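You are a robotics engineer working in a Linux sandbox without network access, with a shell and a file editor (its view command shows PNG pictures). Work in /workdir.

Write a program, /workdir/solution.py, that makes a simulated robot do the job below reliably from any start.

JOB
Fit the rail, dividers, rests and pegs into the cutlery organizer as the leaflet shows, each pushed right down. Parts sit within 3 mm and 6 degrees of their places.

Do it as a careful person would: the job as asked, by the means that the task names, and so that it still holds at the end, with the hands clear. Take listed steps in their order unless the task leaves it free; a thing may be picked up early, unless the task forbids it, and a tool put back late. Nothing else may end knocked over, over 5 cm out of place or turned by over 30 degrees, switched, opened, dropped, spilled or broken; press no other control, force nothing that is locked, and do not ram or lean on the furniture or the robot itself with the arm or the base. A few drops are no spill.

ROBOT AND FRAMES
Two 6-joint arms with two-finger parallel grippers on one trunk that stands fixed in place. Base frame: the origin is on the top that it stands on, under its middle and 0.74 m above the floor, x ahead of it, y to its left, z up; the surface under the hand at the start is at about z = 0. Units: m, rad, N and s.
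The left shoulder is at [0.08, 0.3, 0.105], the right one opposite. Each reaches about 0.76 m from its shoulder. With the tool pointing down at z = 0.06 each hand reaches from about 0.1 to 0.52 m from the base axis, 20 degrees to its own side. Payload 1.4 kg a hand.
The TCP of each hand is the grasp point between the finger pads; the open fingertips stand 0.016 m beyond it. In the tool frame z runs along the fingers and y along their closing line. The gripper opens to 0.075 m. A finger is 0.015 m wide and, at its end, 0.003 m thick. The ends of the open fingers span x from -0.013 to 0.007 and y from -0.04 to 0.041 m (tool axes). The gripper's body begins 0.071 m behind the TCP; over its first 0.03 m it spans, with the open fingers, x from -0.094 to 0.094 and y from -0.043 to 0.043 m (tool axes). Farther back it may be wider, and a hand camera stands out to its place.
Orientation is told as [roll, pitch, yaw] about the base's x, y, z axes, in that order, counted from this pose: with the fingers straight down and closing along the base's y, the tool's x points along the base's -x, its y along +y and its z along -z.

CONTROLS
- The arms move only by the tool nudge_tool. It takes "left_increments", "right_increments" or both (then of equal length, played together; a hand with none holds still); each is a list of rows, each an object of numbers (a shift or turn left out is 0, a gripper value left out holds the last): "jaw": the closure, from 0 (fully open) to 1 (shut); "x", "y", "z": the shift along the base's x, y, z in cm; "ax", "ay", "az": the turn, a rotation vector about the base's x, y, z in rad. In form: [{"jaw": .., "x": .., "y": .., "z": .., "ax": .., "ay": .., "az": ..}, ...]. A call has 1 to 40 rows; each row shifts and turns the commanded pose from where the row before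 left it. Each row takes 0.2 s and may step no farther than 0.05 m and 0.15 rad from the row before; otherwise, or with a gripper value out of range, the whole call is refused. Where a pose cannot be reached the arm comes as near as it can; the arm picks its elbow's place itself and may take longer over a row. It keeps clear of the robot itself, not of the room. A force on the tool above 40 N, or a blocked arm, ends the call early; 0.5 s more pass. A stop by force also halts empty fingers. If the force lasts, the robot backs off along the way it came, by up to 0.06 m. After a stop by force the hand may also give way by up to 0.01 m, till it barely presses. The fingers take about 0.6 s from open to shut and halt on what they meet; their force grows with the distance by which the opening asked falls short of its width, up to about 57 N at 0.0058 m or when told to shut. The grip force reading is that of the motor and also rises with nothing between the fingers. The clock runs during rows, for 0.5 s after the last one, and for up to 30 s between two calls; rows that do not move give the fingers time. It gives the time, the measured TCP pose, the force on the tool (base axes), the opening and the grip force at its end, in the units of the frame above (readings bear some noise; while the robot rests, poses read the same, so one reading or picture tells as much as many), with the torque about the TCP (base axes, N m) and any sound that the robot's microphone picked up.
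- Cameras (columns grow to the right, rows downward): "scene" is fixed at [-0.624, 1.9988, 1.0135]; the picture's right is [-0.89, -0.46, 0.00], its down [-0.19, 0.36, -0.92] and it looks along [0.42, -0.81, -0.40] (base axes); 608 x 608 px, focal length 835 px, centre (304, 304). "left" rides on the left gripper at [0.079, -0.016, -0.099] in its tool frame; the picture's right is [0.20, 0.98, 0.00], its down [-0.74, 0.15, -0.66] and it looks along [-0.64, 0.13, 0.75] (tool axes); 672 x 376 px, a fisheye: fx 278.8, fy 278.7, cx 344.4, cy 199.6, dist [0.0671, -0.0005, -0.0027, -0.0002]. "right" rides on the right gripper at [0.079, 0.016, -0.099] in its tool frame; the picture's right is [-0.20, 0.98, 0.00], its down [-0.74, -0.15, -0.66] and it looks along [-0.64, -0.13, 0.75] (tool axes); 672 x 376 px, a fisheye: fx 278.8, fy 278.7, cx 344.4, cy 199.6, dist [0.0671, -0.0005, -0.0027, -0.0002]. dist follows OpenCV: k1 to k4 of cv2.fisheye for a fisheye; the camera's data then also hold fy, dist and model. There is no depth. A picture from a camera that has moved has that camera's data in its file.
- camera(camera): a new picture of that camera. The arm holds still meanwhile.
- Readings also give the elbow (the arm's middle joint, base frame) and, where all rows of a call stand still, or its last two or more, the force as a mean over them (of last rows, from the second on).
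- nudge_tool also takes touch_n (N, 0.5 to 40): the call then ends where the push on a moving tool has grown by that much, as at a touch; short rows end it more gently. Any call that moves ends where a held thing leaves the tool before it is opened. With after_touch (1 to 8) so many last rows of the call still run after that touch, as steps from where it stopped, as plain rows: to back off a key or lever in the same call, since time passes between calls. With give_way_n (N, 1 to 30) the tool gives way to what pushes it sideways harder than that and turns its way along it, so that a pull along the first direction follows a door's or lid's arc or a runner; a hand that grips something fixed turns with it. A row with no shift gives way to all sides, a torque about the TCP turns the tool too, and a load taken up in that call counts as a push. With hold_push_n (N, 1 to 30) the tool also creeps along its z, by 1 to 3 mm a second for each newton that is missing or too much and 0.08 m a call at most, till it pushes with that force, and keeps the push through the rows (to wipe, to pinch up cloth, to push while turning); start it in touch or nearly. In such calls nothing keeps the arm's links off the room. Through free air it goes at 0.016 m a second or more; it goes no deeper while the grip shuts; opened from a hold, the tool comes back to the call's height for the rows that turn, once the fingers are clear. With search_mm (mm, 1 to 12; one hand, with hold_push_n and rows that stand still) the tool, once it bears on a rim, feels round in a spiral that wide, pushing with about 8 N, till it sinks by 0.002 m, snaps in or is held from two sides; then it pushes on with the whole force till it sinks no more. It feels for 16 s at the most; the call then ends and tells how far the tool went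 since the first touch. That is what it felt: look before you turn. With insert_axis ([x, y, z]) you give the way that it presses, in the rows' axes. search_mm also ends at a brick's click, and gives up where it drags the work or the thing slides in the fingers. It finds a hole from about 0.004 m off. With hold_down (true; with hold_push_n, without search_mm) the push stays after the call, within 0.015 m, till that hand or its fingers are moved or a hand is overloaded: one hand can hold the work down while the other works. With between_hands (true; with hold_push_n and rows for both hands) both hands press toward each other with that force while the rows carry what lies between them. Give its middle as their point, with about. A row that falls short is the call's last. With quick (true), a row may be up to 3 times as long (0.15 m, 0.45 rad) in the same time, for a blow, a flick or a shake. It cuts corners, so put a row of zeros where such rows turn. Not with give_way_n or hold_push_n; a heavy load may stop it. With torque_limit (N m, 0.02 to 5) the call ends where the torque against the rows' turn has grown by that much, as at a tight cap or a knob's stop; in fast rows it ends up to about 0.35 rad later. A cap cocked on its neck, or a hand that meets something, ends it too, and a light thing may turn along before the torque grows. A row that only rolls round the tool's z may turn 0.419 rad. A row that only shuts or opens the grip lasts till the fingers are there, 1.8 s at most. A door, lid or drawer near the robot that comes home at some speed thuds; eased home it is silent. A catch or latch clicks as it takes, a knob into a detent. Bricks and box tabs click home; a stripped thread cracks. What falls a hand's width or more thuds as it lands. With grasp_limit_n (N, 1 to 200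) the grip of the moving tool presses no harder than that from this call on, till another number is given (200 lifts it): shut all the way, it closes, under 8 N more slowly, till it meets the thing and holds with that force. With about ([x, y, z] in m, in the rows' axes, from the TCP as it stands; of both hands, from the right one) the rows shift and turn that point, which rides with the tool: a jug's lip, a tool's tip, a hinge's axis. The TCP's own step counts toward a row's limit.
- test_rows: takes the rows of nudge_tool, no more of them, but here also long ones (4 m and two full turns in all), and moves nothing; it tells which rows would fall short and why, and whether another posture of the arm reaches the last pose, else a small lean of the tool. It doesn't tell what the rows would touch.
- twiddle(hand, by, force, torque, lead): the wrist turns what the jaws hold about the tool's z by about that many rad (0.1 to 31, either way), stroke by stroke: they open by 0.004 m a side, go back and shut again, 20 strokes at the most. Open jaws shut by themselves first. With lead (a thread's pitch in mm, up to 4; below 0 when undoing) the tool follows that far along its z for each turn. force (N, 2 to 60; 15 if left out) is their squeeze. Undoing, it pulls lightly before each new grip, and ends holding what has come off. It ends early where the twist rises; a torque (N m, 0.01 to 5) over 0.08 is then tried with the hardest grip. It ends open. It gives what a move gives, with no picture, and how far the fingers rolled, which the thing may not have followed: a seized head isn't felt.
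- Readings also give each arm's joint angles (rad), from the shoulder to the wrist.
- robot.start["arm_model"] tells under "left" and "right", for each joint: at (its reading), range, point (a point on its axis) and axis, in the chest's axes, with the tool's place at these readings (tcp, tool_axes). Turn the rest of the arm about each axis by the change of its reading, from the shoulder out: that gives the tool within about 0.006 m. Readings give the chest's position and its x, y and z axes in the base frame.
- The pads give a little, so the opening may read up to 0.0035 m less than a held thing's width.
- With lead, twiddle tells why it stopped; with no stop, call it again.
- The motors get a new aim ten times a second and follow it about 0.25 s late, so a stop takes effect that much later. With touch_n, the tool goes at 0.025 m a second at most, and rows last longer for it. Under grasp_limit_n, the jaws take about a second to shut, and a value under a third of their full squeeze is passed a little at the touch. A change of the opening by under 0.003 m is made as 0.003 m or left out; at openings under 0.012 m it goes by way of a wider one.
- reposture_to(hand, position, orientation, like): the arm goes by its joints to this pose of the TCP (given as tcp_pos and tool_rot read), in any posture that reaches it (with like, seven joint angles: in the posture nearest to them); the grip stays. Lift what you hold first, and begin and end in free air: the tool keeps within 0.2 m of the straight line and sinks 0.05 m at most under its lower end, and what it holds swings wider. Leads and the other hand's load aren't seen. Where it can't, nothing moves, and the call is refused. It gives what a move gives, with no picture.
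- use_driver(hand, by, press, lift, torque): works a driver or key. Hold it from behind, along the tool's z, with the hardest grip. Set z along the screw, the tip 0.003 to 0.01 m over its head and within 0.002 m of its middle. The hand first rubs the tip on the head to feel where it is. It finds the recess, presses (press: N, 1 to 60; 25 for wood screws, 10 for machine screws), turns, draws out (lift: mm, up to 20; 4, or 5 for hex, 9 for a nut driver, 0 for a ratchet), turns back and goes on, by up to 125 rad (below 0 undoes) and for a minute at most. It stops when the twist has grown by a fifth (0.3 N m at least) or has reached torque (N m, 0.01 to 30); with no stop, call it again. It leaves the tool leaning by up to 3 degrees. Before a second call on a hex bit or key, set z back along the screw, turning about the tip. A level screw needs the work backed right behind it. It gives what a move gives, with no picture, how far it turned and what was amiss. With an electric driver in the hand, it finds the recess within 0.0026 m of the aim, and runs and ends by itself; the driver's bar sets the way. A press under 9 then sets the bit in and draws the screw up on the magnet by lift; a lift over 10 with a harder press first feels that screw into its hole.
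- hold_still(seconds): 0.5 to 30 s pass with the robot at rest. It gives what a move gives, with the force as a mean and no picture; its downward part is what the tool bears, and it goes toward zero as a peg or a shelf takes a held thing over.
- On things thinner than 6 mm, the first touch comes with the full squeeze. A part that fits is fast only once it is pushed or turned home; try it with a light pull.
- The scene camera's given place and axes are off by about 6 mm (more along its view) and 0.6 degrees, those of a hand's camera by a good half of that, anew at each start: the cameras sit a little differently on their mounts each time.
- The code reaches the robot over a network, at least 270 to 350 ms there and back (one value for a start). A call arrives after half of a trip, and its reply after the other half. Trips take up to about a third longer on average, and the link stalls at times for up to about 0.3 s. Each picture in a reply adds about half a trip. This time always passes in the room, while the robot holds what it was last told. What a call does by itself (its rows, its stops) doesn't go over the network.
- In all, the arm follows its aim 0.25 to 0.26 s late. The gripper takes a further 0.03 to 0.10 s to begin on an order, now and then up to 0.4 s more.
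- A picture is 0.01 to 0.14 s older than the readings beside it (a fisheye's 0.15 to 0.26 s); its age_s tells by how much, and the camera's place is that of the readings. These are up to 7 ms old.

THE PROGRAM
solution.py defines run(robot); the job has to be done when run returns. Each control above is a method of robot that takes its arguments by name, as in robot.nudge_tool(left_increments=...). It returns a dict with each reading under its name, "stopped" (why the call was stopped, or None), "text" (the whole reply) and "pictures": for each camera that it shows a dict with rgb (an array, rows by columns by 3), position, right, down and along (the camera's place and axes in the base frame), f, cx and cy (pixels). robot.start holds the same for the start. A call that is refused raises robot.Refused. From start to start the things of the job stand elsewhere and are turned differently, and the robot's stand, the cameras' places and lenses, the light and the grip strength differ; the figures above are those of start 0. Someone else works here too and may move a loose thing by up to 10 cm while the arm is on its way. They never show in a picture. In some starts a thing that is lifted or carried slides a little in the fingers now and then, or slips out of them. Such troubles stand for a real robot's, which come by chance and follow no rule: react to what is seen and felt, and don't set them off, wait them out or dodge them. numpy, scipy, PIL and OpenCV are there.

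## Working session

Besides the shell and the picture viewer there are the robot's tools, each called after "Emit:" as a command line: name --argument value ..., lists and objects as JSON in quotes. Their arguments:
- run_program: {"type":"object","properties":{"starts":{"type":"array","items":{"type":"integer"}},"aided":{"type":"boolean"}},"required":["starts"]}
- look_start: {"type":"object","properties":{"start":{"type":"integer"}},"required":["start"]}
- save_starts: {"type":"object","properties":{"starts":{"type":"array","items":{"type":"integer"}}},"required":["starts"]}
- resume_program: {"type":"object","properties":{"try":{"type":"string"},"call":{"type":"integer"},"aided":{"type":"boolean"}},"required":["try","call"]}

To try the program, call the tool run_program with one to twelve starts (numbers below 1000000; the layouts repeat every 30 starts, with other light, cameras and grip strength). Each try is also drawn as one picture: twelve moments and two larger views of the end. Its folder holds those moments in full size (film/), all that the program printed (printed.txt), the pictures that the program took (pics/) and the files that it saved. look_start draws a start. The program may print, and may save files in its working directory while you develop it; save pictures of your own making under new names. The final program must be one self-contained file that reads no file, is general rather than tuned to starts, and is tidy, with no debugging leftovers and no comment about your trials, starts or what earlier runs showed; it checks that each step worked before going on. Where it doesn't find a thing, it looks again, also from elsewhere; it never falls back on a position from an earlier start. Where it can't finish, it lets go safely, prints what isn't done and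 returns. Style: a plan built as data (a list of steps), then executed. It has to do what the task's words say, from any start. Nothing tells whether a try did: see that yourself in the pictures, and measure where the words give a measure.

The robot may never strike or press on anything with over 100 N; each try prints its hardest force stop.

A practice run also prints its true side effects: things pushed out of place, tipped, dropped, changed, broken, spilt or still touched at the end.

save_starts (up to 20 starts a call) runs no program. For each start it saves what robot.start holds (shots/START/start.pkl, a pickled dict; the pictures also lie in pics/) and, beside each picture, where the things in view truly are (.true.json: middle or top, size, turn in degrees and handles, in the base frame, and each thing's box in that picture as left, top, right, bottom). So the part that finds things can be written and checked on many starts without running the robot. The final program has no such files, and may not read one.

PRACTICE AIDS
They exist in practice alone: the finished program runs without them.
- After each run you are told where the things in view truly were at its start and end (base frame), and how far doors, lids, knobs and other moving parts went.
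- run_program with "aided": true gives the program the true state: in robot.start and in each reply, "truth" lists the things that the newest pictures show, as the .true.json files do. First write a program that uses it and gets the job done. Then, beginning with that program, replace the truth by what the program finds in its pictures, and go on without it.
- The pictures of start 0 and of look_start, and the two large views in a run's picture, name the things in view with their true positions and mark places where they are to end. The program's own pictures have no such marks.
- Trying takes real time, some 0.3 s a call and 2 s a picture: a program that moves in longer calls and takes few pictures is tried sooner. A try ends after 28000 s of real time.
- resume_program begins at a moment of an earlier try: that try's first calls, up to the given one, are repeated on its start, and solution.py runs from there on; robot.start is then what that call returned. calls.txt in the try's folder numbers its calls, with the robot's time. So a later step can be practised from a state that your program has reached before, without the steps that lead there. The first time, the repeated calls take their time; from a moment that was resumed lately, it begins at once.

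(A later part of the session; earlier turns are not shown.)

```bash
cd /workdir && cat src/g_bench.py
```

```text
# ---------------------------------------------------------------- looking

CELL = 0.005
TABLE = np.stack(np.meshgrid(np.arange(-0.1, 0.7, CELL), np.arange(-0.95, 0.95, CELL), [0.0]), -1)[:, :, 0]
TABLE_REACH = 0.6
NARROW = 14 * MM
LOOK_LOW, LOOK_HIGH = np.array([-0.9, -0.9, -1.0, -1.2, -1.0, -1.9]), np.array([0.9, 1.1, 1.0, -0.1, 1.0, 1.9])
GRAIN = spread(0.03, 0.1)
SNUG = spread(0.2, 0.2)
NUDGED = spread((0, 0, 1.5), (5, 5, 0))
PLAY_IN_SEAT = {
    RAIL: spread((0.3, 0.02, 0.1), (0.8, 0.4, 0.05)),
    LONG_DIVIDER: spread((0.3, 0.02, 0.15), (0.5, 0.4, 0.05)),
    SHORT_DIVIDER: spread((0.3, 0.05, 0.5), (0.5, 0.4, 0.05)),
    REST: spread((0.1, 0.1, 2), (0.6, 0.6, 0.05)),
    PEG: spread(0.1, (0.6, 0.6, 0.05)),
}

# How a held part may slip: how far (mm), give or take a swivel (degrees) and shifts across and along (mm).
# The first, a mere swivel, shows only on a plate.
SLIPS = ((0, 4, 0.5, 0.5), (6, 3, 0.7, 2.5), (13, 4, 1, 4))

# What the kit's two stands hold at first: (name, shape, x, y, z in mm).
STOCK = {
    RACK: [("rail", RAIL, 55, RACK_SLOTS[3], 6)] + [("long divider", LONG_DIVIDER, 0, y, 6) for y in RACK_SLOTS[:3]],
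    BOARD: [("short divider", SHORT_DIVIDER, 88, y, 6) for y in (-35, 35)]
    + [("peg", PEG, x, y, BOARD_TOP) for x, y in PEG_HOLES],
}

TOPS = {TRAY: RIM * MM, RACK: 50 * MM, BOARD: BOARD_TOP * MM}
EDGE_WEIGHT = 4

# The ways in which a loose part can come to rest on a level floor.
ATTITUDES = {
    REST: [shift(z=PIN * MM), shift(z=8.9 * MM) @ turn(x=90 * DEG), shift(z=10.3 * MM) @ turn(y=26.8 * DEG)],
    PEG: [shift(z=PIN * MM), shift(z=8.9 * MM) @ turn(x=90 * DEG)],
    **dict.fromkeys((RAIL, LONG_DIVIDER, SHORT_DIVIDER), [shift()]),
}


def stirred(shape, frame, tumbled, degrees, millimetres):
    """The covariance of a turn and a shift on the floor; a thing that has tumbled may also lean on something."""
    lean, lift = (12, 4) if tumbled else (0.1, 0.2)
    return spread((lean, lean, degrees), (millimetres, millimetres, lift), pose(shape.middle) @ level(frame))


class View(Picture):
    """A picture by a hand's camera; it holds good till that hand moves."""

    def __init__(self, hand, data):
        super().__init__(data)
        self.hand = hand
        self.cover_gripper(hand.camera.own, hand.opening)
        self.wood = self.rgb[..., 0] > 1.25 * self.rgb[..., 2] + 3

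    def pixels(self, points):
        return self.project(carry(inverse(self.hand.camera.frame), points))

    def point_at(self, pixel, height):
        camera = self.hand.camera.frame
        ray = camera[:3, :3] @ self.rays(pixel)
        return camera[:3, 3] + ray * (height - camera[2, 3]) / min(ray[2], -0.05)

    def silhouette(self, shape, frame):
        mask = np.zeros_like(self.blind)
        for box in shape.solids:
            corners = carry(inverse(self.hand.camera.frame) @ frame, grid(*box))
            if corners[:, 2].min() > 0.005:
                cv2.fillConvexPoly(mask, cv2.convexHull(np.rint(self.project(corners)).astype(np.int32)), 1)
        return mask

    def tint(self, model, frame):
        """How strongly the model's coloured parts show their own tone, at this pose in the camera's frame."""
        levels = [self.layer(shape.tone)[self.silhouette(shape, self.hand.camera.frame @ frame @ local) > self.blind]
                  for shape, local in model if shape.tone != "wood"]
        return sum(map(np.sum, levels)) / (1 + sum(map(len, levels)))

    def glint(self, frame):
        """How strongly something shines where a part at this pose has its steel pin."""
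        grey = self.rgb.min(2)[self.silhouette(STEEL_PIN, frame) > self.blind]
        return np.ptp(np.percentile(grey, (25, 95))) if len(grey) else 0

    def table_map(self, height):
        """The table from above: whether wood stands this high, and in two channels the doubled angle of its edges."""
        wood = np.where(self.wood, 1, -1).astype(np.float32) * (self.blind == 0)
        low, high = (self.pixels(TABLE + (0, 0, z)).astype(np.float32) for z in (2 * MM, height))
        stands = np.minimum(*(cv2.remap(wood, pixels, None, cv2.INTER_LINEAR) for pixels in (low, high)))
        fine = cv2.resize(high, None, fx=4, fy=4)
        shade = cv2.GaussianBlur(cv2.remap(self.layer("wood"), fine, None, cv2.INTER_LINEAR), (0, 0), 1)
        slope = cv2.Sobel(shade, -1, 1, 0) + 1j * cv2.Sobel(shade, -1, 0, 1)
        slope *= cv2.remap(abs(wood), fine, None, cv2.INTER_NEAREST)
        edges = slope ** 2 / (abs(slope) ** 2 + 0.25 ** 2)
        channels = [cv2.GaussianBlur(cv2.resize(part, stands.shape[::-1], interpolation=cv2.INTER_AREA), (0, 0), 0.8)
                    for part in (edges.real, edges.imag)]
        return cv2.merge([stands, *channels]) * (norms(TABLE - self.hand.camera.frame[:3, 3]) < 0.75)[..., None]

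    def walnut_mask(self):
        mask = ((cv2.GaussianBlur(self.layer("walnut"), (0, 0), 1) > 0) & (self.blind == 0)).astype(np.uint8)
        return cv2.morphologyEx(mask, cv2.MORPH_OPEN, np.ones((3, 3), np.uint8))


class Fall:
    """Works out where a dropped plate lies, by trying it in many poses on a relief of all else against the pictures.

    A throw is the x and y of the plate's middle, its yaw and its roll; its height and slope follow from the relief.
    """

    NORMALS = turns(2, np.arange(8) * math.pi / 8)[:, :2, 1].astype(np.float32)

    def __init__(self, part, others, leaflet, random):
        self.shape, self.others, self.leaflet, self.random, self.witnesses = part.shape, others, leaflet, random, []
        self.origin = np.array([*carry(part.frame, part.shape.middle)[:2], yaw_of(part.frame), 0])
        self.scatter = np.array([0.045, 0.045, 0.02 / part.shape.high[0], 1.2])
        self.gauge = np.array([1, 1, part.shape.high[0], 0.02]) / MM
        face = grid(np.linspace(-0.92, 0.92, 24), [0], (0.14, 0.38, 0.62, 0.86)) * part.shape.high
        self.face = face[part.shape.contains(face)]
        self.relief = np.zeros((400, 400), np.float32)
        boxes = [carry(thing.frame, grid(*box)) for thing in others for box in thing.shape.solids]
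        for corners in sorted(boxes, key=lambda corners: corners[:, 2].max()):
            cells = np.stack(self.cells(*corners.T[:2]), 1, dtype=np.int32)
            cv2.fillConvexPoly(self.relief, cv2.convexHull(cells), max(0, corners[:, 2].max()))

    def cells(self, x, y):
        return [((place - middle) / (2 * MM) + 200.5).astype(np.int32) for place, middle in zip((x, y), self.origin)]

    def height_at(self, x, y):
        column, row = np.clip(self.cells(x, y), 0, 399)
        return self.relief[row, column]

    @staticmethod
    def sector(steps):
        return np.rint(np.arctan2(steps[..., 1], steps[..., 0]) * 8 / math.pi).astype(int) % 8

    def poses(self, throws):
        x, y, yaw, roll = throws.astype(np.float32).T[..., None]
        half = self.shape.high[0]
        stations = np.linspace(3 * MM - half, half - 3 * MM, round(half / (3 * MM)), dtype=np.float32)
        needed = np.zeros((len(throws), len(stations)), np.float32)
        for thick, high in itertools.product((-2 * MM, 2 * MM), np.linspace(-21 * MM, 21 * MM, 5).tolist()):
            aside, up = thick * np.cos(roll) - high * np.sin(roll), thick * np.sin(roll) + high * np.cos(roll)
            ground = self.height_at(x + stations * np.cos(yaw) - aside * np.sin(yaw),
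                                    y + stations * np.sin(yaw) + aside * np.cos(yaw))
            needed = np.maximum(needed, ground - up + MM)
        slopes = np.linspace(-1, 1, 29, dtype=np.float32) * min(0.07 / half, 0.8)
        heights = np.stack([(needed - slope * stations).max(1) for slope in slopes], 1)
        frames = turns(2, yaw[:, 0]) @ turns(1, -np.arctan(slopes[heights.argmin(1)])) @ turns(0, roll[:, 0])
        frames[:, :3, 3] = np.column_stack([x, y, heights.min(1)])
        return frames @ pose(-self.shape.middle)

    def add(self, view):
        """Note for each pixel how high the known things reach, and how much speaks for the plate's edge or face."""
        camera, patch = view.hand.camera.frame, np.ones((5, 5), np.uint8)
        rays = view.rays(np.indices(view.size).T) @ camera[:3, :3].T
        rays /= np.minimum(rays[..., 2:], -0.2)
        known = np.zeros(view.blind.shape, np.float32)
        for height in np.arange(2, 84, 2) * MM:
            known[self.height_at(*(camera[:2, 3] + rays[..., :2] * (height - camera[2, 3])).T).T >= height] = height
        back, floor = inverse(self.leaflet), camera[:3, 3] - rays.reshape(-1, 3) * camera[2, 3]
        printed = LEAFLET.hides(carry(back, floor), carry(back, camera[:3, 3]))
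        printed = printed.reshape(known.shape) & (known == 0)

        marks = (np.split(view.slopes(1.2), len(TONES))[TONES.index(self.shape.tone)] @ self.NORMALS.T) ** 2
        model = [(thing.shape, thing.frame) for thing in self.others]
        pixels, normals, _ = Contour(view, model, inverse(camera), camera[2, :3], (), 9000).at(inverse(camera))
        outlines = np.zeros_like(marks)
        outlines[(*np.rint(pixels).astype(int).T[::-1], self.sector(normals[:, ::-1] * (1, -1)))] = 1
        fresh = (marks - 0.25) * (cv2.dilate(sum(np.roll(outlines, k, 2) for k in (-1, 0, 1)), patch) == 0)
        fresh[printed] *= 0.3
        edges = {reach: (cv2.dilate(fresh, np.ones((2 * reach + 1,) * 2)) - 0.03 * reach) * (view.blind == 0)[..., None]
                 for reach in (1, 3, 6)}

        if self.shape.tone == "cherry":
            face = np.clip(8 * (cv2.blur(view.layer("cherry"), (3, 3)) - 0.48), -1, 1)
        else:
            face = np.where(view.wood, cv2.dilate(known, patch) == 0, -1)
        face = cv2.blur(face - marks.max(2) ** 2 + (outlines * (1 - 2 * cv2.dilate(marks, patch))).sum(2), (3, 3))
        face = np.where(printed, np.minimum(face, 0), face) * (view.blind == 0)
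        self.witnesses.append((view, camera, cv2.erode(known, patch[1:4, 1:4]), edges, face))

    def scores(self, throws, reach):
        """How well each throw explains the pictures, if its edges may be off by this many pixels."""
        frames = self.poses(throws)
        away = np.column_stack([(throws - self.origin)[:, :2], 2 * np.sin((throws - self.origin)[:, 2] / 2)])
        result = -6 * ((away / self.scatter[:3]) ** 2).sum(1) + 100 * np.minimum(frames[:, 2, 2] + 0.4, 0)
        stride, size = len(self.shape.edges) // 120, self.shape.high - self.shape.low
        places, ways, first, second, spacing = np.split(self.shape.edges[::stride], [3, 6, 9, 12], axis=1)
        for view, camera, known, edges, face in self.witnesses:
            def seen(points):
                pixels = view.project(carry(inverse(camera) @ frames, points))
                index = tuple(np.clip(pixels + 0.5, 0, view.size - 1).astype(int).transpose(2, 0, 1)[::-1])
                inside = (abs(pixels - view.size / 2) < view.size / 2).all(2)
                return pixels, index, inside & (carry(frames, points)[..., 2] > known[index] - 2 * MM)

            eye = carry(inverse(frames), camera[None, :3, 3])
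            pixels, index, free = seen(places)
            free &= np.maximum(((eye - places) * first).sum(2), ((eye - places) * second).sum(2)) > 0
            steps = seen(places + stride * spacing * ways)[0] - pixels
            result += (free * norms(steps) * edges[reach][(*index, self.sector(steps))]).sum(1)
            _, index, free = seen(self.face)
            sight = eye[:, 0] - self.shape.middle
            area = abs(unit(sight)) @ (size.prod() / size) * view.focal.prod() / (sight ** 2).sum(1)
            result += 0.15 * area * (free * face[index]).mean(1)
        return result

    def guess(self):
        """The pose that best explains the pictures, and its score for each picture."""
        throws = self.origin + self.scatter * self.random.standard_normal((16000, 4))
        throws[::2, 3] = self.random.choice((-90, 0, 90), len(throws) // 2) * DEG
        values = np.concatenate([self.scores(some, 6) for some in np.split(throws, 16)])
        for count, width, reach in ((80, 5, 6), (50, 3, 3), (25, 3, 3), (12, 1.5, 1), (8, 1, 1)):
            leaders = distinct(throws, values, np.diag(self.gauge ** 2), count, 8)
            trials = leaders[:, None] + width / self.gauge * self.random.standard_t(3, (len(leaders), 60, 4))
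            for k, (spun, flipped) in enumerate(itertools.product((0, 1), repeat=2)):
                trials[:, k] = leaders * (1, 1, 1, 1 - 2 * spun) + (0, 0, spun * math.pi, flipped * math.pi)
            throws = trials.reshape(-1, 4)
            values = self.scores(throws, reach)
        return self.poses(throws[[values.argmax()]])[0], values.max() / len(self.witnesses)


class Bench:
    """The things on the table: finds them, and keeps track of them from picture to picture.

    `leads` are patches that may be loose parts, `middle` is the table's middle along y,
    and `leaflet` is the pose of the room that is left for the leaflet.
    """

    def __init__(self, robot):
        self.robot, self.belief, self.things = robot, Belief(), []
        self.hands = [Hand(robot, self.belief, name) for name in HANDS]
        self.room = Room(self.hands, self.things)
        self.random = np.random.default_rng(0)
        self.uncalibrated, self.leads, self.middle, self.leaflet = list(self.hands), [], 0.0, None
        self.tray, self.rack, self.board = self.add("organizer", TRAY), self.add("rack", RACK), self.add("board", BOARD)
        for stand in (self.rack, self.board):
            for name, shape, *place in STOCK[stand.shape]:
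                self.add(name, shape, stand, pose(np.array(place) * MM))
        for hand in self.hands:
            self.picture(hand, robot.start)

    def add(self, name, shape, parent=None, local=shift(z=-1)):
        """A new thing; till it's found, it is kept out of the way under the table."""
        self.things.append(Thing(self.belief, name, shape, parent, local, SNUG))
        return self.things[-1]

    def picture(self, hand, reply=None):
        data = (reply or self.robot.camera(camera=hand.name))["pictures"][hand.name]
        if hand in self.uncalibrated and hand.opening > FULL_OPENING - 1 * MM:
            guess, jacobian = self.belief.relation(hand.camera, hand.tool)
            doubt = self.belief.doubt(jacobian) + GRAIN
            fit = fit_model(Picture(data), [(FINGERTIPS, np.eye(4))], guess, doubt, UP)
            if fit.support > 0.7:
                self.belief.absorb(jacobian, doubt, twist(fit.frame @ inverse(guess)), fit.information)
                self.uncalibrated.remove(hand)
        hand.view = View(hand, data)
        return hand.view

    def model(self, thing):
        return [(thing.shape, np.eye(4))] + [(part.shape, part.own) for part in self.things if part.parent is thing]

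    def fit(self, view, thing, upset=0, lead=np.eye(4)):
        """Fit the thing and what it holds, allowing for an upset of this covariance round a move by `lead`."""
        back = inverse(view.hand.camera.frame)
        guess, jacobian = self.belief.relation(view.hand.camera, thing)
< truncated lines 266-358 >
...rt = view.hand.load

        def suppose(local):
            part.put(view.hand.tool, local, SNUG)
            part.blur(spread((0, 7, 0), (4, 0, 6), inverse(local)))

        swivels = turns(1, np.arange(-72, 73, 12) * DEG)
        self.choose(view, part, suppose, swivels @ shift(z=5 * MM) @ inverse(grip.tool), 0.65)

    @staticmethod
    def feel_load(hand, excess):
        """Take in that the held part hangs this much lower than thought."""
        axes = hand.slide_axes()
        hand.load.error = hand.load.error @ axes @ shift(z=excess / -(hand.load.frame @ axes)[2, 2]) @ inverse(axes)
        hand.load.blur(spread((0, 1, 0), (0.7, 0, 0.3), axes))

    def sights(self, view, cameras, points, distance, solids=()):
        """How well each camera pose shows each point, from 0 to 1."""
        local = carry(inverse(cameras), points)
        lengths = norms(local)
        steep = np.clip(((cameras[:, None, 2, 3] - points[:, 2]) / lengths - 0.35) / 0.4, 0, 1)
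        result = view.open_at(view.project(local)) * steep * np.exp(-3 * np.log(lengths / distance) ** 2)
        result *= np.clip(2.5 * local[..., 2] / lengths - 1, 0, 1)
        for (row, camera), (shape, frame) in itertools.product(zip(result, cameras), solids):
            row *= ~shape.hides(carry(inverse(frame), points), carry(inverse(frame), camera[:3, 3]))
        return result

    def screens(self, skip=()):
        return self.room.robot + [(thing.shape, thing.frame) for thing in self.things
                                  if thing.parent not in [hand.tool for hand in self.hands] and thing not in skip]

    def look(self, points, distance, weights=None, skip=(), unlike=()):
        """Take the picture that best shows the points from about this distance, along a line unlike these."""
        weights = np.full(len(points), 1 / len(points)) if weights is None else weights / weights.sum()
        options = []
        for hand in self.hands:
            joints = self.random.uniform(LOOK_LOW, LOOK_HIGH, (12000, 6))
            joints[:, 0] += math.atan2(*(weights @ points - hand.foot)[1::-1])
            cameras = hand.true_pose(joints) @ hand.camera.own
            toward = weights @ points - cameras[:, :3, 3]
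            promise = (unit(toward) * cameras[:, :3, 2]).sum(1) - unit(toward)[:, 2]
            sameness = (5 * unit(toward) @ unit(np.reshape(unlike, (-1, 3))).T - 4).max(1, initial=0)
            promise -= abs(np.log(norms(toward) / distance)) + 9 * (hand.slack(joints) < 0.06) + sameness
            joints, cameras, sameness = (each[np.argsort(-promise)[:400]] for each in (joints, cameras, sameness))
            toll = 0.03 * norms(joints - hand.aim) + 0.15 * bool(hand.load) + hand.cramp(joints) + 0.6 * sameness
            toll += 9 * (self.room.gap(hand, joints, hand.opening, hand.load_balls(), [hand.load]) < 0.02)
            best = np.argsort(toll - self.sights(hand.view, cameras, points, distance) @ weights)[:12]
            worth = self.sights(hand.view, cameras[best], points, distance, self.screens(skip)) @ weights - toll[best]
            options += [(value, hand, joints[k]) for value, k in zip(worth, best) if value > -1]
        for _, hand, joints in sorted(options, key=lambda option: -option[0])[:4]:
            with contextlib.suppress(Trouble):
                self.room.travel(hand, joints, None if hand.load or hand in self.uncalibrated else NARROW)
                return self.picture(hand)
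        raise Trouble("no camera can be brought to look")

    def look_at(self, thing, frame, distance):
        return self.look(carry(frame, thing.shape.corners), distance, skip=self.things)

    def footprint(self, view, fixture):
        """Where on the table the fixture's outline and top edges best match the picture, as (score, pose)."""
        model = self.model(fixture)
        corners = [carry(local, shape.corners)[:, :2] / CELL for shape, local in model]
        half = round(norms(np.vstack(corners)).max()) + 4
        inside = np.zeros((2 * half + 1,) * 2, np.uint8)
        for outline in corners:
            cv2.fillConvexPoly(inside, cv2.convexHull(np.rint(outline + half).astype(np.int32)), 1)
        ring = cv2.dilate(inside, np.ones((7, 7), np.uint8)) - inside
        places = np.vstack([carry(local, shape.edges[:, :3]) for shape, local in model])
        ways = np.vstack([shape.edges[:, 3:6] @ local[:3, :3].T for shape, local in model])
        top = abs(places[:, 2] - TOPS[fixture.shape]) < 0.7 * MM
        edges = np.zeros(inside.shape, complex)
        cells = np.rint(places[top, 1::-1] / CELL + half).astype(int)
        np.add.at(edges, tuple(cells.T), -(ways[top, 0] + 1j * ways[top, 1]) ** 2)
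        area, edges = inside / inside.sum() - ring / ring.sum(), EDGE_WEIGHT * edges / top.sum()
        table = np.pad(view.table_map(TOPS[fixture.shape]), ((half, half), (half, half), (0, 0)))
        found = []
        for angle in range(0, 360, 3):
            turned = edges * np.exp(2j * angle * DEG)
            template = cv2.warpAffine(np.dstack([area, turned.real, turned.imag]).astype(np.float32),
                                      cv2.getRotationMatrix2D((half, half), -angle, 1), inside.shape)
            _, score, _, (column, row) = cv2.minMaxLoc(cv2.matchTemplate(table, template, cv2.TM_CCORR))
            found.append((score, flat(*TABLE[row, column, :2], angle * DEG)))
        return max(found, key=lambda match: match[0])

    def scan(self, fixtures):
        """Look along the table and give the likeliest rough pose of each fixture."""
        matches = [[] for _ in fixtures]
        for y in (0.5, 0.17, -0.17, -0.5):
            view = self.look(grid((-0.15, 0, 0.15), (-0.2, 0, 0.2), [0]) + (0.3, y, 0), 0.42, skip=self.things)
            for fixture, found in zip(fixtures, matches):
                found.append(self.footprint(view, fixture))
        return [max(found, key=lambda match: match[0])[1] for found in matches]

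    def find_fixture(self, fixture, hint):
        for attempt in range(6):
            if attempt in (2, 4):
                hint, = self.scan([fixture])
            view = self.look_at(fixture, hint, 0.36)
            _, hint = self.footprint(view, fixture)
            if self.recognise(view, fixture, [(None, frame, False) for frame in (hint, hint @ turn(z=math.pi))], 0.55):
                return
        raise Trouble(f"the {fixture.name} can't be found")

    def blobs(self, view, part):
        """Patches of walnut that no known thing explains, as (mask, middle on the table)."""
        mask = view.walnut_mask()
        for thing in self.things:
            if thing is not part and thing.shape.tone != "wood":
                mask &= 1 - cv2.dilate(view.silhouette(thing.shape, thing.frame), np.ones((7, 7), np.uint8))
        count, labels, stats, middles = cv2.connectedComponentsWithStats(mask)
        found = []
        for k in range(1, count):
            point = view.point_at(middles[k], 0.02)
            area = stats[k, cv2.CC_STAT_AREA] * (norm(point - view.hand.camera.frame[:3, 3]) / view.focal[0] / MM) ** 2
            on_table = -0.09 < point[0] < 0.52 and abs(point[1] - self.middle) < TABLE_REACH + 0.05
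            if 250 < area < 4000 and stats[k, cv2.CC_STAT_AREA] > 60 and on_table:
                found.append(((labels == k).astype(np.uint8), point))
        return found

    def set_down(self, view, pixel, shape, attitude):
        """The fixture, if any, that a part rests on whose middle is seen at this pixel, and the part's pose."""
        def on_floor(height):
            middle = carry(attitude, shape.middle)
            return pose(view.point_at(pixel, height + middle[2]) - middle) @ attitude

        for fixture in (self.tray, self.rack, self.board):
            slab, back = fixture.shape.boxes[0], inverse(fixture.frame)
            standing, sunk = on_floor(slab[2, 1]), on_floor(slab[2, 1] - PIN * MM)
            if attitude[2, 2] > 0.99 and (norms(fixture.shape.holes[:, :2] - (back @ sunk)[:2, 3]) < 12 * MM).any():
                return fixture, sunk
            if (abs(carry(back @ standing, shape.middle) - slab.mean(1)) < np.diff(slab)[:, 0] / 2)[:2].all():
                return fixture, standing
        return None, on_floor(0)

    def likely_poses(self, view, shape, mask):
        """The few resting poses of the shape whose silhouettes best cover the mask, as guesses to recognise it by."""
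        pixel, scored = np.argwhere(mask).mean(0)[::-1], []
        for attitude, angle in itertools.product(ATTITUDES[shape], range(0, 360, 12)):
            if attitude[2, 2] < 0.99 or angle < 360 / len(shape.turns):
                fixture, frame = self.set_down(view, pixel, shape, turn(z=angle * DEG) @ attitude)
                silhouette = view.silhouette(shape, frame) & (view.blind == 0)
                scored.append(((silhouette & mask).sum() / (silhouette | mask).sum(), fixture, frame))
        best = sorted(scored, key=lambda entry: -entry[0])[:8]
        return [(fixture, frame, tumbled) for _, fixture, frame in best for tumbled in (False, True)]

    def find_part(self, part):
        """Search the table for a loose part, outward from where it was last."""
        near = part.frame[:3, 3] * (1, 1, 0)
        part.put(None, shift(*near[:2], -1), SNUG)
        unseen = TABLE[::8, ::8].reshape(-1, 3) + (0, 0, 0.025)
        unseen = unseen[(unseen[:, 0] < 0.5) & (abs(unseen[:, 1] - self.middle) < TABLE_REACH)]
        unseen = unseen[self.room.ball_gaps(np.pad(unseen, ((0, 0), (0, 1))), self.room.solids()) > 0.005]
        weights = np.exp(-norms(unseen - near) / 0.08)
        for _ in range(14):
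            while self.leads:
                point = self.leads.pop(int(np.argmin([norm(lead - near) for lead in self.leads])))
                if self.examine(part, point):
                    return
            some = np.argsort(-weights)[:100]
            view = self.look(unseen[some], 0.28, weights[some])
            self.see(view, self.board, NUDGED)
            shown, = self.sights(view, view.hand.camera.frame[None], unseen, 0.28, self.screens())
            weights *= 1 - 0.995 * np.minimum(2.5 * shown, 1)
            self.leads = [point for _, point in self.blobs(view, part)]
        raise Trouble(f"a {part.name} can't be found")

    def examine(self, part, point):
        """Take close looks at a patch of walnut from two sides, and tell whether it is this part."""
        around = point + 0.02 * np.array([(1, 1, 0), (1, -1, 0), (-1, 1, 0), (-1, -1, 0), (0, 0, 0.8)])
        sight, known, upright = (), False, np.zeros(3)
        for _ in range(4):
            view = self.look(around, 0.19, skip=[part], unlike=sight)
            sight = point - view.hand.camera.frame[:3, 3]
            self.see_ground(view, None)
            borne_out = known and self.see(view, part, stirred(part.shape, part.frame, True, 5, 5), least=0.6)
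            if not borne_out:
                close = [mask for mask, middle in self.blobs(view, part) if norm(middle - point) < 0.04]
                if not close:
                    break
                guesses = [guess for mask in close for guess in self.likely_poses(view, part.shape, mask)]
                known = self.recognise(view, part, guesses, 0.55)
            if known and part.shape is PEG and part.frame[2, 2] < 0.9:
                upright += (view.glint(part.frame) - view.glint(part.frame @ END_FOR_END)) * part.frame[:3, 2]
                if upright @ part.frame[:3, 2] < 0:
                    part.put(part.parent, part.own @ END_FOR_END, stirred(PEG, part.frame @ END_FOR_END, True, 2, 2))
            if borne_out:
                break
        return known

    def find_plate(self, part):
        """Look at where a plate fell from several sides, till a close look bears out how it lies."""
        fall = Fall(part, [thing for thing in self.things if thing is not part], self.leaflet, self.random)
        part.put(None, flat(*fall.origin[:3], -1), SNUG)
        wide = carry(flat(*fall.origin[:3], 0.02), part.shape.corners * (1.2, 20, 0.5))
        sights, frame = [], None

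        def suppose(frame):
            local = inverse(self.tray.frame) @ frame
            in_tray = (abs(carry(local, part.shape.middle)) < TRAY.high)[:2].all()
            doubt = spread((5, 2, 2), (4, 2.5, 2.5), pose(part.shape.middle))
            part.put(self.tray if in_tray else None, local if in_tray else frame, doubt)

        for attempt in range(9):
            close = attempt >= 3 and attempt % 3 < 2
            points = carry(frame, part.shape.corners) if close else wide
            view = self.look(points, 0.21 if close else 0.28, skip=self.things, unlike=sights[-3:])
            sights.append(points.mean(0) - view.hand.camera.frame[:3, 3])
            self.see_ground(view, None)
            fall.add(view)
            if attempt >= 2:
                frame, score = fall.guess()
                steady = close and norms(carry(frame, part.shape.corners) - points).max() < 10 * MM
                if steady and score > 22 and self.choose(view, part, suppose, [frame], 0.4):
                    return
        raise Trouble(f"the {part.name} can't be found")

    def find(self, thing, places):
        """Look for a thing that isn't where it was thought to be; a part may have stayed at one of these places."""
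        if thing.shape in TOPS:
            return self.find_fixture(thing, thing.frame)
        last = thing.frame
        for place in places:
            if place.fixture and norm((place.frame - last)[:2, 3]) < 0.06:
                thing.put(place.fixture, place.local @ place.nearest_turn(last), PLAY_IN_SEAT[thing.shape])
                view = self.look_at(thing, thing.frame, 0.2)
                self.see_ground(view, place.fixture)
                if self.see(view, thing, spread((0, 0, 2), (4, 0.5, 0)), spread((0, 4, 0), (1, 0.5, 10)), least=0.55):
                    return
        thing.put(None, last, SNUG)
        (self.find_part if thing.shape in PINNED else self.find_plate)(thing)

    def survey(self):
        """Find the organizer and the two stands, and give the loose rests, which are yet to be found."""
        for hand in self.hands:
            with contextlib.suppress(Trouble):
                hand.play([np.append(hand.aim[0], hand.home[1:]), hand.home], pace=0.8)
        fixtures = [self.tray, self.rack, self.board]
        for fixture, hint in zip(fixtures, self.scan(fixtures)):
            self.find_fixture(fixture, hint)
        self.middle = (self.rack.frame[1, 3] + self.board.frame[1, 3]) / 2
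        front = max(carry(fixture.frame, fixture.shape.corners)[:, 0].max() for fixture in fixtures) + 0.015
        self.leaflet = shift(front, self.tray.frame[1, 3]) @ turn(y=LEAFLET_LEAN)
        self.room.fences = [(SURROUNDINGS, shift(y=self.middle)), (LEAFLET, self.leaflet)]
        return [self.add("rest", REST, None, self.board.frame @ shift(-0.12, 0, -1)) for _ in REST_HOLES]
```

```bash
cd /workdir && cat dev/g1.py dev/mk.sh dev/ed.py
```

```text
from show import *
def cases(runs):
    for run in runs:
        L=load(run)
        for i,e in enumerate(L):
            if 'glints' not in e: continue
            F,cam,_=e['glints'][0]; T=e['truth']
            tr=[t for x in L[max(0,i-12):i+6] for t in x['truth'] if t['name']=='cutlery organizer'][0]
            mine=e['things'][0][1]; true=flat(*tr['centre'][:2],tr['yaw']*DEG)
            G=true@inverse(mine)@F; m=carry(G,PEG.middle)
            P=[t for t in T if t['name']=='dish peg' and t['tilt']>30 and norm(t['centre']-m)<0.012]
            if not P: continue
            a=(P[0]['centre']-m)@G[:3,2]
            if abs(a)<0.002: continue
            yield run,i,view(e,cam),(F if a<0 else F@END_FOR_END),a
HALO=Shape(rods=[(0,0,9,-PIN-4,-2)])
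def cues(v,F):
    pin=v.silhouette(STEEL_PIN,F); wide=cv2.dilate(pin,np.ones((3,3),np.uint8)); ring=v.silhouette(HALO,F)>(wide|v.blind); pin=pin>v.blind
    if pin.sum()<10 or ring.sum()<10: return np.zeros(4)
    b=np.log(v.rgb[...,2]+10); g=np.log(v.rgb.min(2)+10); c=np.log((v.rgb[...,2]+10)/(v.rgb[...,0]+10))
    P=np.percentile
    return np.array([P(g[pin],90)-P(g[ring],90),P(b[pin],90)-P(b[ring],85),P(g[pin],95)-P(g[ring],80),P(-abs(c[pin]),70)-P(-abs(c[ring]),70)])
if __name__=='__main__':
    R=[]
    for run,i,v,F,a in cases(sys.argv[1:]):
        r=np.r_[cues(v,F),cues(v,F@END_FOR_END)]; R.append(r)
        if (r[:4]-r[4:]).min()<0.08: print(run,i,'%.1f'%(a*1000),np.round(r,2))
    R=np.array(R); print(len(R)); print(np.percentile(R,[0,5,25,50,75,95,100],axis=0).round(2))
#!/bin/bash
# usage: dev/mk.sh [experiment.py]
cd /workdir; cat src/*.py $1 > solution.py; python3 -m py_compile solution.py && wc -l solution.py
def sub(f,a,b,n=1):
    f='/workdir/'+f; s=open(f).read(); assert a in s,(f,a); open(f,'w').write(s.replace(a,b,n))
def span(f,a,b,new):
    f='/workdir/'+f; s=open(f).read(); i=s.index(a); j=s.index(b,i+1) if b else len(s); open(f,'w').write(s[:i]+new+s[j:])
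```

```bash
cd /workdir && sed -n 262,362p src/g_bench.py
```

```text
    def fit(self, view, thing, upset=0, lead=np.eye(4)):
        """Fit the thing and what it holds, allowing for an upset of this covariance round a move by `lead`."""
        back = inverse(view.hand.camera.frame)
        guess, jacobian = self.belief.relation(view.hand.camera, thing)
        doubt = self.belief.doubt(jacobian) + adjoint(guess) @ (GRAIN + upset) @ adjoint(guess).T
        guess = guess @ lead
        others = [(other.shape, other.frame) for other in self.things if thing not in (other, other.parent)]
        screens = [(shape, back @ frame) for shape, frame in others + self.room.robot]
        fit = fit_model(view, self.model(thing), guess, doubt, back[:3, 2], screens)
        fit.upset, fit.lead = upset, lead
        fit.news = jacobian, doubt, twist(fit.frame @ inverse(guess)), fit.information
        return fit

    def accept(self, thing, fit, least):
        if fit.support < least or fit.count < 25 or fit.cost > 40:
            return False
        thing.blur(fit.upset)
        self.belief.absorb(*fit.news)
        thing.error = thing.error @ fit.lead
        return True

    def see(self, view, thing, *upsets, least=0.45):
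        """Correct the thing's pose by the picture; an upset is believed only if it fits clearly better."""
        best = self.fit(view, thing)
        for upset in upsets:
            if not best.sure and (wider := self.fit(view, thing, upset)).beats(best):
                best = wider
        return self.accept(thing, best, least)

    def see_ground(self, view, fixture, strict=True):
        """Take the camera's bearings from this fixture, or from any in view if there is none."""
        if fixture is None:
            for other in (self.tray, self.rack, self.board):
                fit = self.fit(view, other)
                if fit.count > 200:
                    self.accept(other, fit, 0.6)
        elif not self.see(view, fixture, NUDGED):
            view.hand.tool.blur(30 * WANDER)
            if not self.see(view, fixture, 4 * NUDGED) and strict:
                raise Lost(fixture)

    def choose(self, view, thing, suppose, guesses, least):
        """Let `suppose` put the thing at each of the guesses in turn, and keep the best if it fits."""
        def trial(guess):
            suppose(guess)
            return self.fit(view, thing)

        def worth(guess):
            fit = trial(guess)
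            freedom = np.linalg.slogdet(np.eye(6) + fit.information @ fit.news[1])[1]
            return fit.merit + 0.3 * view.tint(self.model(thing), fit.frame) - 0.004 * freedom

        saved = self.belief.save()
        fit = trial(max(guesses, key=worth))
        if fit.count > PLAIN and self.accept(thing, fit, least):
            return True
        self.belief.restore(saved)
        return False

    def recognise(self, view, thing, guesses, least):
        """Try the thing at rough poses taken from this picture, each as (fixture under it, pose, whether tumbled)."""
        def suppose(guess):
            fixture, frame, tumbled = guess
            local = inverse(fixture.frame) @ frame if fixture else frame
            thing.put(fixture, local, stirred(thing.shape, frame, tumbled, 30, 100))
            seen, jacobian = self.belief.relation(view.hand.camera, thing)
            middle = carry(seen, thing.shape.middle)
            across = unit(np.cross(middle, (0, 1, 0)))
            sight = pose(middle, np.stack([across, np.cross(unit(middle), across), unit(middle)], 1))
            size = norm(thing.shape.high - thing.shape.low) / MM
            blob = spread(2 + 300 / size + 10 * tumbled, (2 + size / 70, 2 + size / 70, 100), sight)
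            self.belief.absorb(jacobian, self.belief.doubt(jacobian) + GRAIN, np.zeros(6), inverse(blob))

        return self.choose(view, thing, suppose, guesses, least)

    def see_load(self, view, grip):
        """Measure how a held part lies: as thought, slid a little, or after all as gripped. False if none of these."""
        part, axes = view.hand.load, view.hand.slide_axes()
        still, rivals = self.fit(view, part), []
        if still.count <= PLAIN:
            return True
        if not still.sure:
            before = self.belief.relation(view.hand.camera, part)[0] @ axes
            for far, degrees, across, down in SLIPS[part.shape in PINNED:]:
                slip = axes @ shift(z=far * MM) @ inverse(axes)
                fit = self.fit(view, part, spread((0, degrees, 0), (across, 0, down), axes), slip)
                if far == 0 or (inverse(before) @ fit.frame @ axes)[2, 3] > 3 * MM:
                    rivals.append(fit)
            if (part.own @ grip.tool)[2, 3] > 3 * MM:
                unslip = inverse(grip.tool @ part.own)
                rivals.append(self.fit(view, part, spread((0, 1, 0), (0.7, 0, 0.7), axes), unslip))
        best = max((fit for fit in rivals if fit.beats(still)), key=lambda fit: fit.merit, default=still)
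        return self.accept(part, best, 0.45)

    def find_load(self, view, grip):
        """Try a held part at all the angles to which it may have swivelled from this grip."""
        part = view.hand.load

        def suppose(local):
            part.put(view.hand.tool, local, SNUG)
            part.blur(spread((0, 7, 0), (4, 0, 6), inverse(local)))
```

```bash
cd /workdir && cat src/i_job.py
```

```text
# ---------------------------------------------------------------- the job

Step = collections.namedtuple("Step", "name shape x y yaw")

# The leaflet's steps: what goes where in the organizer (mm, degrees).
PLAN = ([Step("cross rail", RAIL, 0, RAIL_Y, 0)]
        + [Step(f"long divider {k}", LONG_DIVIDER, x, 0, 90) for k, x in enumerate(SLOTS[:3], 1)]
        + [Step(f"short divider {k}", SHORT_DIVIDER, x, RAIL_Y + 25.5, 90) for k, x in enumerate(SLOTS[3:], 1)]
        + [Step(f"rest {k}", REST, x, y, 0) for k, (x, y) in enumerate(REST_HOLES, 1)]
        + [Step(f"peg {k}", PEG, *GRID[hole], 0)
           for k, hole in enumerate(((0, 1), (0, 2), (1, 0), (1, 3), (2, 0), (2, 3)), 1)])

MOVES_PER_STEP = 30
RESISTANCE = 7.0
TIPPING = 0.011  # the wrist gives this far when one end of a plate meets something
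MOST_JAMS = 16
HOVER = 5 * MM
SAG = 2 * MM


def ends_of(shape):
    """The two ends of a part's lower edge; for a round part, the middle of its foot twice."""
    reach = shape.high[0] * (len(shape.turns) < 3)
    return np.array([(-reach, 0, 0), (reach, 0, 0)])


def misfit(part, frame):
    """The offsets of the part's ends from where they'd be at this pose, along the base's axes."""
    return carry(part.frame, ends_of(part.shape)) - carry(frame, ends_of(part.shape))


class Search:
    """Guesses at how far sight is off at a narrow spot: lengthwise, sideways and in sway. Each jam rules some out."""

    def __init__(self, shape, random):
        self.pinned, self.lever = shape in PINNED, shape.high[0]
        self.errors = random.standard_t(4, (1500, 3)) * (0.9, 0.8, 0 if self.pinned else 0.6) * MM
        self.weights, self.offset = np.ones(len(self.errors)), np.zeros(3)

    def chances(self, offset):
        """The chance of each of the two ends to pass at this offset, by each guess."""
        x, y, sway = ((self.errors + offset) / MM).T
        return 1 / (1 + ((x / 1.1) ** 2 + (np.array([y - sway, y + sway]) / (1.1 if self.pinned else 0.8)) ** 2) ** 2)

    def jammed(self, offsets, ends):
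        """Take in that one of these ends didn't pass at these offsets, and choose the next try."""
        offset = np.array([*offsets[:, :2].mean(0), 0 if self.pinned else (offsets[1, 1] - offsets[0, 1]) / 2])
        self.weights *= 1 - 0.9 * self.chances(offset)[ends].min(0)
        self.offset = max(-self.errors[:300], key=lambda trial: self.chances(trial).min(0) @ self.weights)

    @property
    def frame(self):
        return flat(*self.offset[:2], self.offset[2] / self.lever)


class Job:
    """Carries out the plan, part by part.

    `leg` is the carry under way, `venture` the hand and tool pose last tried, `lost` what has to be looked for.
    """

    def __init__(self, robot):
        self.bench = Bench(robot)
        self.room, self.planner = self.bench.room, Planner(self.bench)
        self.fitted, self.lost, self.leg, self.venture = {}, [], None, None

    # Small moves near the work.

    @staticmethod
    def stages(hand, start, end):
        """Heights from start to end, one to a row; a loaded hand goes slowly, so as to keep to its line."""
        return np.linspace(start, end, 2 + int(abs(end - start) / ((2 if hand.load else 4) * MM)))[1:]

    def glide(self, hand, goal):
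        """Move straight up or down to a pose, after the short way sideways."""
        up = hand.way_up(goal)
        hand.creep([pose(height * up) @ goal for height in self.stages(hand, (hand.tool.frame - goal)[:3, 3] @ up, 0)])

    def settle(self, hand, goal, tolerance):
        """Glide to a pose and correct by the readings, till the load or the tool is this near or meets something."""
        points = carry(hand.load.own, ends_of(hand.load.shape)) if hand.load else np.zeros((1, 3))
        for _ in range(4):
            self.glide(hand, goal)
            if norm(hand.force) > RESISTANCE or (hand.load and self.room.gap_now(hand) < 1 * MM):
                return
            hand.trim_aim()
            offsets = (carry(hand.tool.frame, points) - carry(goal, points)) * (1, 1, 0.5)
            if norms(offsets).max() < tolerance:
                return

    def rise(self, hand, height, backward=False):
        """Move the aim straight to this height over the tool, or behind it, or as far as the arm can."""
        aim = hand.true_pose(hand.aim)
        up = -aim[:3, 2] if backward else hand.way_up(aim)
        heights = self.stages(hand, 0, height + (hand.tool.frame - aim)[:3, 3] @ up)
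        path = hand.solve(np.array([pose(height * up) for height in heights]) @ aim)
        hand.play(list(itertools.takewhile(hand.reaches, path)), pace=0.3, pause=1)

    def arrive(self, hand, goal, heights, jaw=None):
        """Travel to the greatest of these heights above a tool pose that the arm reaches with ease."""
        self.venture = hand, goal
        options = hand.solve(np.array([pose(height * hand.way_up(goal)) for height in heights]) @ goal)
        above = options[np.flatnonzero(hand.slack(options) > 0.04).max(initial=0)]
        self.room.travel(hand, above, jaw, onward=[hand.solve(goal)])

    # Picking up.

    def hover(self, leg):
        """Bring the open fingers over the part, by sight, and give the tool's pose for the grip."""
        part, hand, origin, bench = leg.part, leg.hand, leg.places[ORIGIN], self.bench
        self.arrive(hand, part.frame @ leg.grip.tool, origin.rise + np.arange(4) * 4 * MM, leg.grip.width + 2 * PLAY)
        for _ in range(4):
            view = bench.picture(hand)
            bench.see_ground(view, origin.fixture)
            upsets = [stirred(part.shape, part.frame, tumbled, 4, 4) for tumbled in sorted({False, not origin.fixture})]
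            if not bench.see(view, part, *upsets, least=0.3 if origin.fixture else 0.45):
                raise Lost(part)
            goal = part.frame @ leg.grip.tool
            if norm(np.cross((goal - hand.tool.frame)[:3, 3], hand.way_up(goal))) < 6 * MM:
                return goal
            self.glide(hand, pose(origin.rise * hand.way_up(goal)) @ goal)
        raise Trouble(f"the hand doesn't come to rest over the {part.name}")

    def grasp(self, leg):
        part, hand, grip, fixture = leg.part, leg.hand, leg.grip, leg.places[ORIGIN].fixture
        goal = self.hover(leg)
        self.settle(hand, goal, 1.2 * MM)
        if hand.tool.frame[2, 3] > goal[2, 3] + 5 * MM:
            raise Trouble(f"the fingers don't get round the {part.name}")
        hand.play(jaw=0)
        if not -4 * MM < hand.opening - grip.width < 2 * MM:
            hand.play(jaw=grip.width + 2 * PLAY)
            raise Lost(part)
        view = self.bench.picture(hand)
        if fixture:
            self.bench.see(view, fixture)
        offset = twist(inverse(hand.tool.frame) @ part.frame @ grip.tool) * (0, 1, 0, 1, 0, 1)
        doubt = spread((0.3, 0.5, 0.25), (0.7, 0.25, 0.7), grip.tool) * (1 if fixture else 4)
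        part.put(hand.tool, untwist(offset) @ inverse(grip.tool), doubt)
        hand.load = part
        self.bench.see(view, part)
        self.leg = leg._replace(grip=grip._replace(tool=inverse(part.own)))

    def pick(self, leg):
        """Grasp and lift a part; if it slides far in the fingers, it had better be put back."""
        self.grasp(leg)
        self.rise(leg.hand, leg.places[ORIGIN].rise)
        self.see_load(self.bench.picture(leg.hand))
        slid = twist(leg.part.own @ leg.grip.tool)
        if norm(slid[3:]) > 10 * MM or norm(slid[:3]) > 15 * DEG:
            leg.to_go[:] += 2 * LEG_COST * (np.arange(len(leg.places)) != ORIGIN)

    def hand_over(self, leg):
        """Hold a plate upright, and have the other hand take it by its faces."""
        giver, self.leg = leg.hand, leg._replace(handovers=leg.handovers - 1)
        onward, joints = self.planner.meeting(leg)
        self.room.travel(giver, joints)
        self.see_load(self.bench.picture(giver))
        try:
            with self.room.beside(giver, giver.joints):
                self.grasp(onward)
            giver.load = None
            giver.play(jaw=leg.grip.width + 2 * PLAY)
        finally:
            holder, other = self.leg.hand, self.room.other(self.leg.hand)
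            self.rise(other, CLEAR, backward=True)
            with self.room.beside(holder, holder.joints):
                self.room.travel(other, other.home)
        self.see_load(self.bench.picture(holder))

    def check_load(self, hand):
        """Make sure that the fingers still hold their part."""
        if hand.load and hand.opening < self.leg.grip.width - 4.5 * MM:
            part, hand.load, self.leg = hand.load, None, None
            part.put(None, part.frame, SNUG)
            raise Lost(part)

    def see_load(self, view, in_the_open=True):
        self.check_load(view.hand)
        if not self.bench.see_load(view, self.leg.grip) and in_the_open:
            self.bench.find_load(view, self.leg.grip)

    # Setting down.

    def watch(self, hand, place):
        """Take a picture of the part over its place, and give its offsets from there."""
        view = self.bench.picture(hand)
        self.bench.see_ground(view, place.fixture)
        self.see_load(view, misfit(hand.load, place.frame)[:, 2].min() > max(place.gates, default=0) + 2 * MM)
        return misfit(hand.load, place.frame)

    def aim(self, hand, place, height):
        """Bring the part to this height above its place, and line it up by sight."""
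        for _ in range(5):
            offsets = self.watch(hand, place)
            aside, low = norms(offsets[:, :2]).max(), offsets[:, 2].min()
            if max(aside, 0.4 * abs(offsets[:, 2] - height).max()) < (2.5 if place.fixture else 6) * MM:
                return
            if aside > 8 * MM and low < place.rise - 10 * MM:
                raise Trouble(f"the {hand.load.name} is far off its line")
            over = shift(z=max(height, low) if aside > 8 * MM else height) @ place.frame
            self.settle(hand, over @ inverse(hand.load.own), 1.5 * MM)

    def thread(self, hand, place, search, gate, bottom):
        """Lower the part in steps from over a gate; if it meets something, give its offsets and the ends that did."""
        part, pinned = hand.load, place.shape in PINNED
        self.aim(hand, place, gate + HOVER)
        goal = place.frame @ search.frame @ inverse(part.own)
        self.settle(hand, shift(z=gate + HOVER) @ goal, 0.7 * MM)
        level_lag = hand.lag()[1]
        offsets = misfit(part, place.frame) @ place.frame[:3, :3]
        for height in np.append(np.arange(gate + 2 * MM, bottom + 1 * MM, -3 * MM), bottom):
            if hand.force[2] > RESISTANCE:
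                break
            self.glide(hand, shift(z=height) @ goal)
            tipped = 0 if pinned or height < 8 * MM else (hand.lag()[1] - level_lag) * part.own[1, 1]
            if abs(tipped) > TIPPING or hand.force[2] > RESISTANCE:
                return offsets, [int(tipped < 0)] if abs(tipped) > TIPPING else [0, 1]
            offsets = misfit(part, place.frame) @ place.frame[:3, :3]
        return (offsets, [0, 1]) if hand.force[2] > RESISTANCE else None

    def insert(self, hand, place):
        """Thread the part through the place's gates and push it home."""
        gates = place.gates or [4 * MM]
        searches = {gate: Search(place.shape, self.bench.random) for gate in gates}
        gate, jams = gates[0], 0
        while jams < MOST_JAMS:
            lower = [other for other in gates if other < gate]
            jam = self.thread(hand, place, searches[gate], gate, lower[0] + HOVER if lower else -14 * MM)
            if lower and not jam:
                gate = lower[0]
                continue
            if not place.gates:
                return self.rise(hand, 1 * MM)
            heights = self.watch(hand, place)[:, 2]
            if heights.max() < (3.5 if place.shape in PINNED else 10) * MM:
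                return self.rise(hand, 1 * MM)
            gate, jams = min(gates, key=lambda other: abs(other - heights.max() - SAG)), jams + 1
            excess = heights.max() - gate
            misjudged = jam and place.shape in PINNED and 1.5 * MM < abs(excess) < 12 * MM
            if misjudged:
                self.bench.feel_load(hand, excess)
                heights -= excess
            if jam and not (misjudged and jams < 3):
                searches[gate].jammed(*jam)
            gate = gate if jams % 5 else gates[0]
            self.rise(hand, gate + HOVER - heights.min())
        self.leg.to_go[SEAT] += LEG_COST * (place.fixture is self.bench.tray)
        raise Trouble(f"the {hand.load.name} won't go in")

    def release(self, hand, place):
        """Let go of the part, and check that it stays."""
        part, width = hand.load, self.leg.grip.width
        held = part.frame
        hand.play(jaw=width + 2 * PLAY)
        hand.load = self.leg = None
        if place.fixture:
            sliding = part.shape not in PINNED and place.fixture is not self.bench.tray
            part.put(place.fixture, place.local, PLAY_IN_SEAT[part.shape] + spread(0, (4 * sliding, 0, 0)))
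        else:
            rest = flat(*held[:2, 3], yaw_of(held @ inverse(place.local))) @ shift(*-place.local[:2, 3]) @ place.local
            part.put(None, rest, spread((0.2, 0.2, 1.5), (1.5, 1.5, 0.2), level(rest)))
        self.rise(hand, CLEAR)
        view = self.bench.picture(hand)
        self.bench.see_ground(view, place.fixture, strict=False)
        if not self.bench.see(view, part, least=0.35):
            raise Lost(part)

    def put(self, leg):
        """Take the held part to the best place that is left for it."""
        place = self.planner.destination(leg)
        self.arrive(leg.hand, place.frame @ inverse(leg.part.own), place.rise + np.arange(7) * 4 * MM)
        self.insert(leg.hand, place)
        self.release(leg.hand, place)

    # The steps.

    def back_off(self):
        """Lift the hands out of whatever they are close to."""
        for hand in self.bench.hands:
            for _ in range(3):
                if self.room.gap_now(hand) < 6 * MM:
                    with contextlib.suppress(Trouble):
                        self.rise(hand, CLEAR / 2)

    def seat(self, step):
        return Place(step.shape, self.bench.tray, flat(step.x * MM, step.y * MM, step.yaw * DEG, FLOOR * MM))

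    def fit(self, step):
        """Bring a part to the step's seat, dealing with whatever goes wrong on the way."""
        spare = [thing for thing in self.bench.things
                 if thing.shape is step.shape and thing not in self.fitted.values()]
        seat, origins, trouble = self.seat(step), [], None
        for _ in range(MOVES_PER_STEP):
            try:
                for hand in self.bench.hands:
                    self.check_load(hand)
                self.back_off()
                trouble = None
                if self.lost:
                    self.bench.find(self.lost[-1], [seat] + origins)
                    self.lost.pop()
                elif self.leg:
                    (self.hand_over if self.leg.handovers else self.put)(self.leg)
                elif any(map(seat.holds, spare)):
                    self.fitted[step] = next(filter(seat.holds, spare))
                    return
                else:
                    origins = [Place(part.shape, part.parent, part.own) for part in spare]
                    leg = self.planner.plan(spare, seat)
                    self.pick(leg)
                    spare = [leg.part]
            except Trouble as error:
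                trouble = error
                if self.venture:
                    self.planner.failures[self.venture[0]].append(self.venture[1])
                    self.venture = None
                if isinstance(error, Lost) and error.thing not in self.lost + [hand.load for hand in self.bench.hands]:
                    self.lost.append(error.thing)
        raise Trouble(f"{step.name}: {trouble or 'it takes too many moves'}")

    def inspect(self):
        """Look the organizer over, and take back the steps whose parts no picture shows in their seats."""
        doubtful = dict(self.fitted)
        for _ in range(4):
            if doubtful:
                tops = np.array([carry(part.frame, part.shape.high * UP) for part in doubtful.values()])
                view = self.bench.look(tops, 0.22, skip=doubtful.values())
                self.bench.see_ground(view, self.bench.tray, strict=False)
                doubtful = {step: part for step, part in doubtful.items() if not self.bench.see(view, part, least=0.4)}
        for step in doubtful:
            del self.fitted[step]
        return list(doubtful.items())

    def wind_up(self):
        """Set down what is still held, and take the hands clear."""
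        for _ in range(5):
            with contextlib.suppress(Trouble):
                for hand in self.bench.hands:
                    self.check_load(hand)
                self.back_off()
                if self.leg:
                    self.leg.to_go[SEAT] = np.inf
                    self.put(self.leg)
                for hand in self.bench.hands:
                    self.room.travel(hand, hand.home)
                return
        if self.leg:
            with contextlib.suppress(Trouble):
                self.leg.hand.nudge([{"z": -1.0}] * 30, touch_n=6)
            with contextlib.suppress(Trouble):
                self.leg.hand.play(jaw=self.leg.grip.width + 2 * PLAY)
                self.rise(self.leg.hand, 2 * CLEAR)

    def do(self, plan):
        try:
            self.lost = self.bench.survey()
            for step in plan:
                self.fit(step)
            for step, part in self.inspect():
                self.lost.append(part)
                self.fit(step)
        except (Trouble, np.linalg.LinAlgError) as trouble:
            print(f"Stopped, because {trouble}.")
        self.wind_up()
        undone = [step.name for step in plan if step not in self.fitted]
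        print("Not done: " + ", ".join(undone) if undone else "All parts are fitted.")


def run(robot):
    Job(robot).do(PLAN)
```

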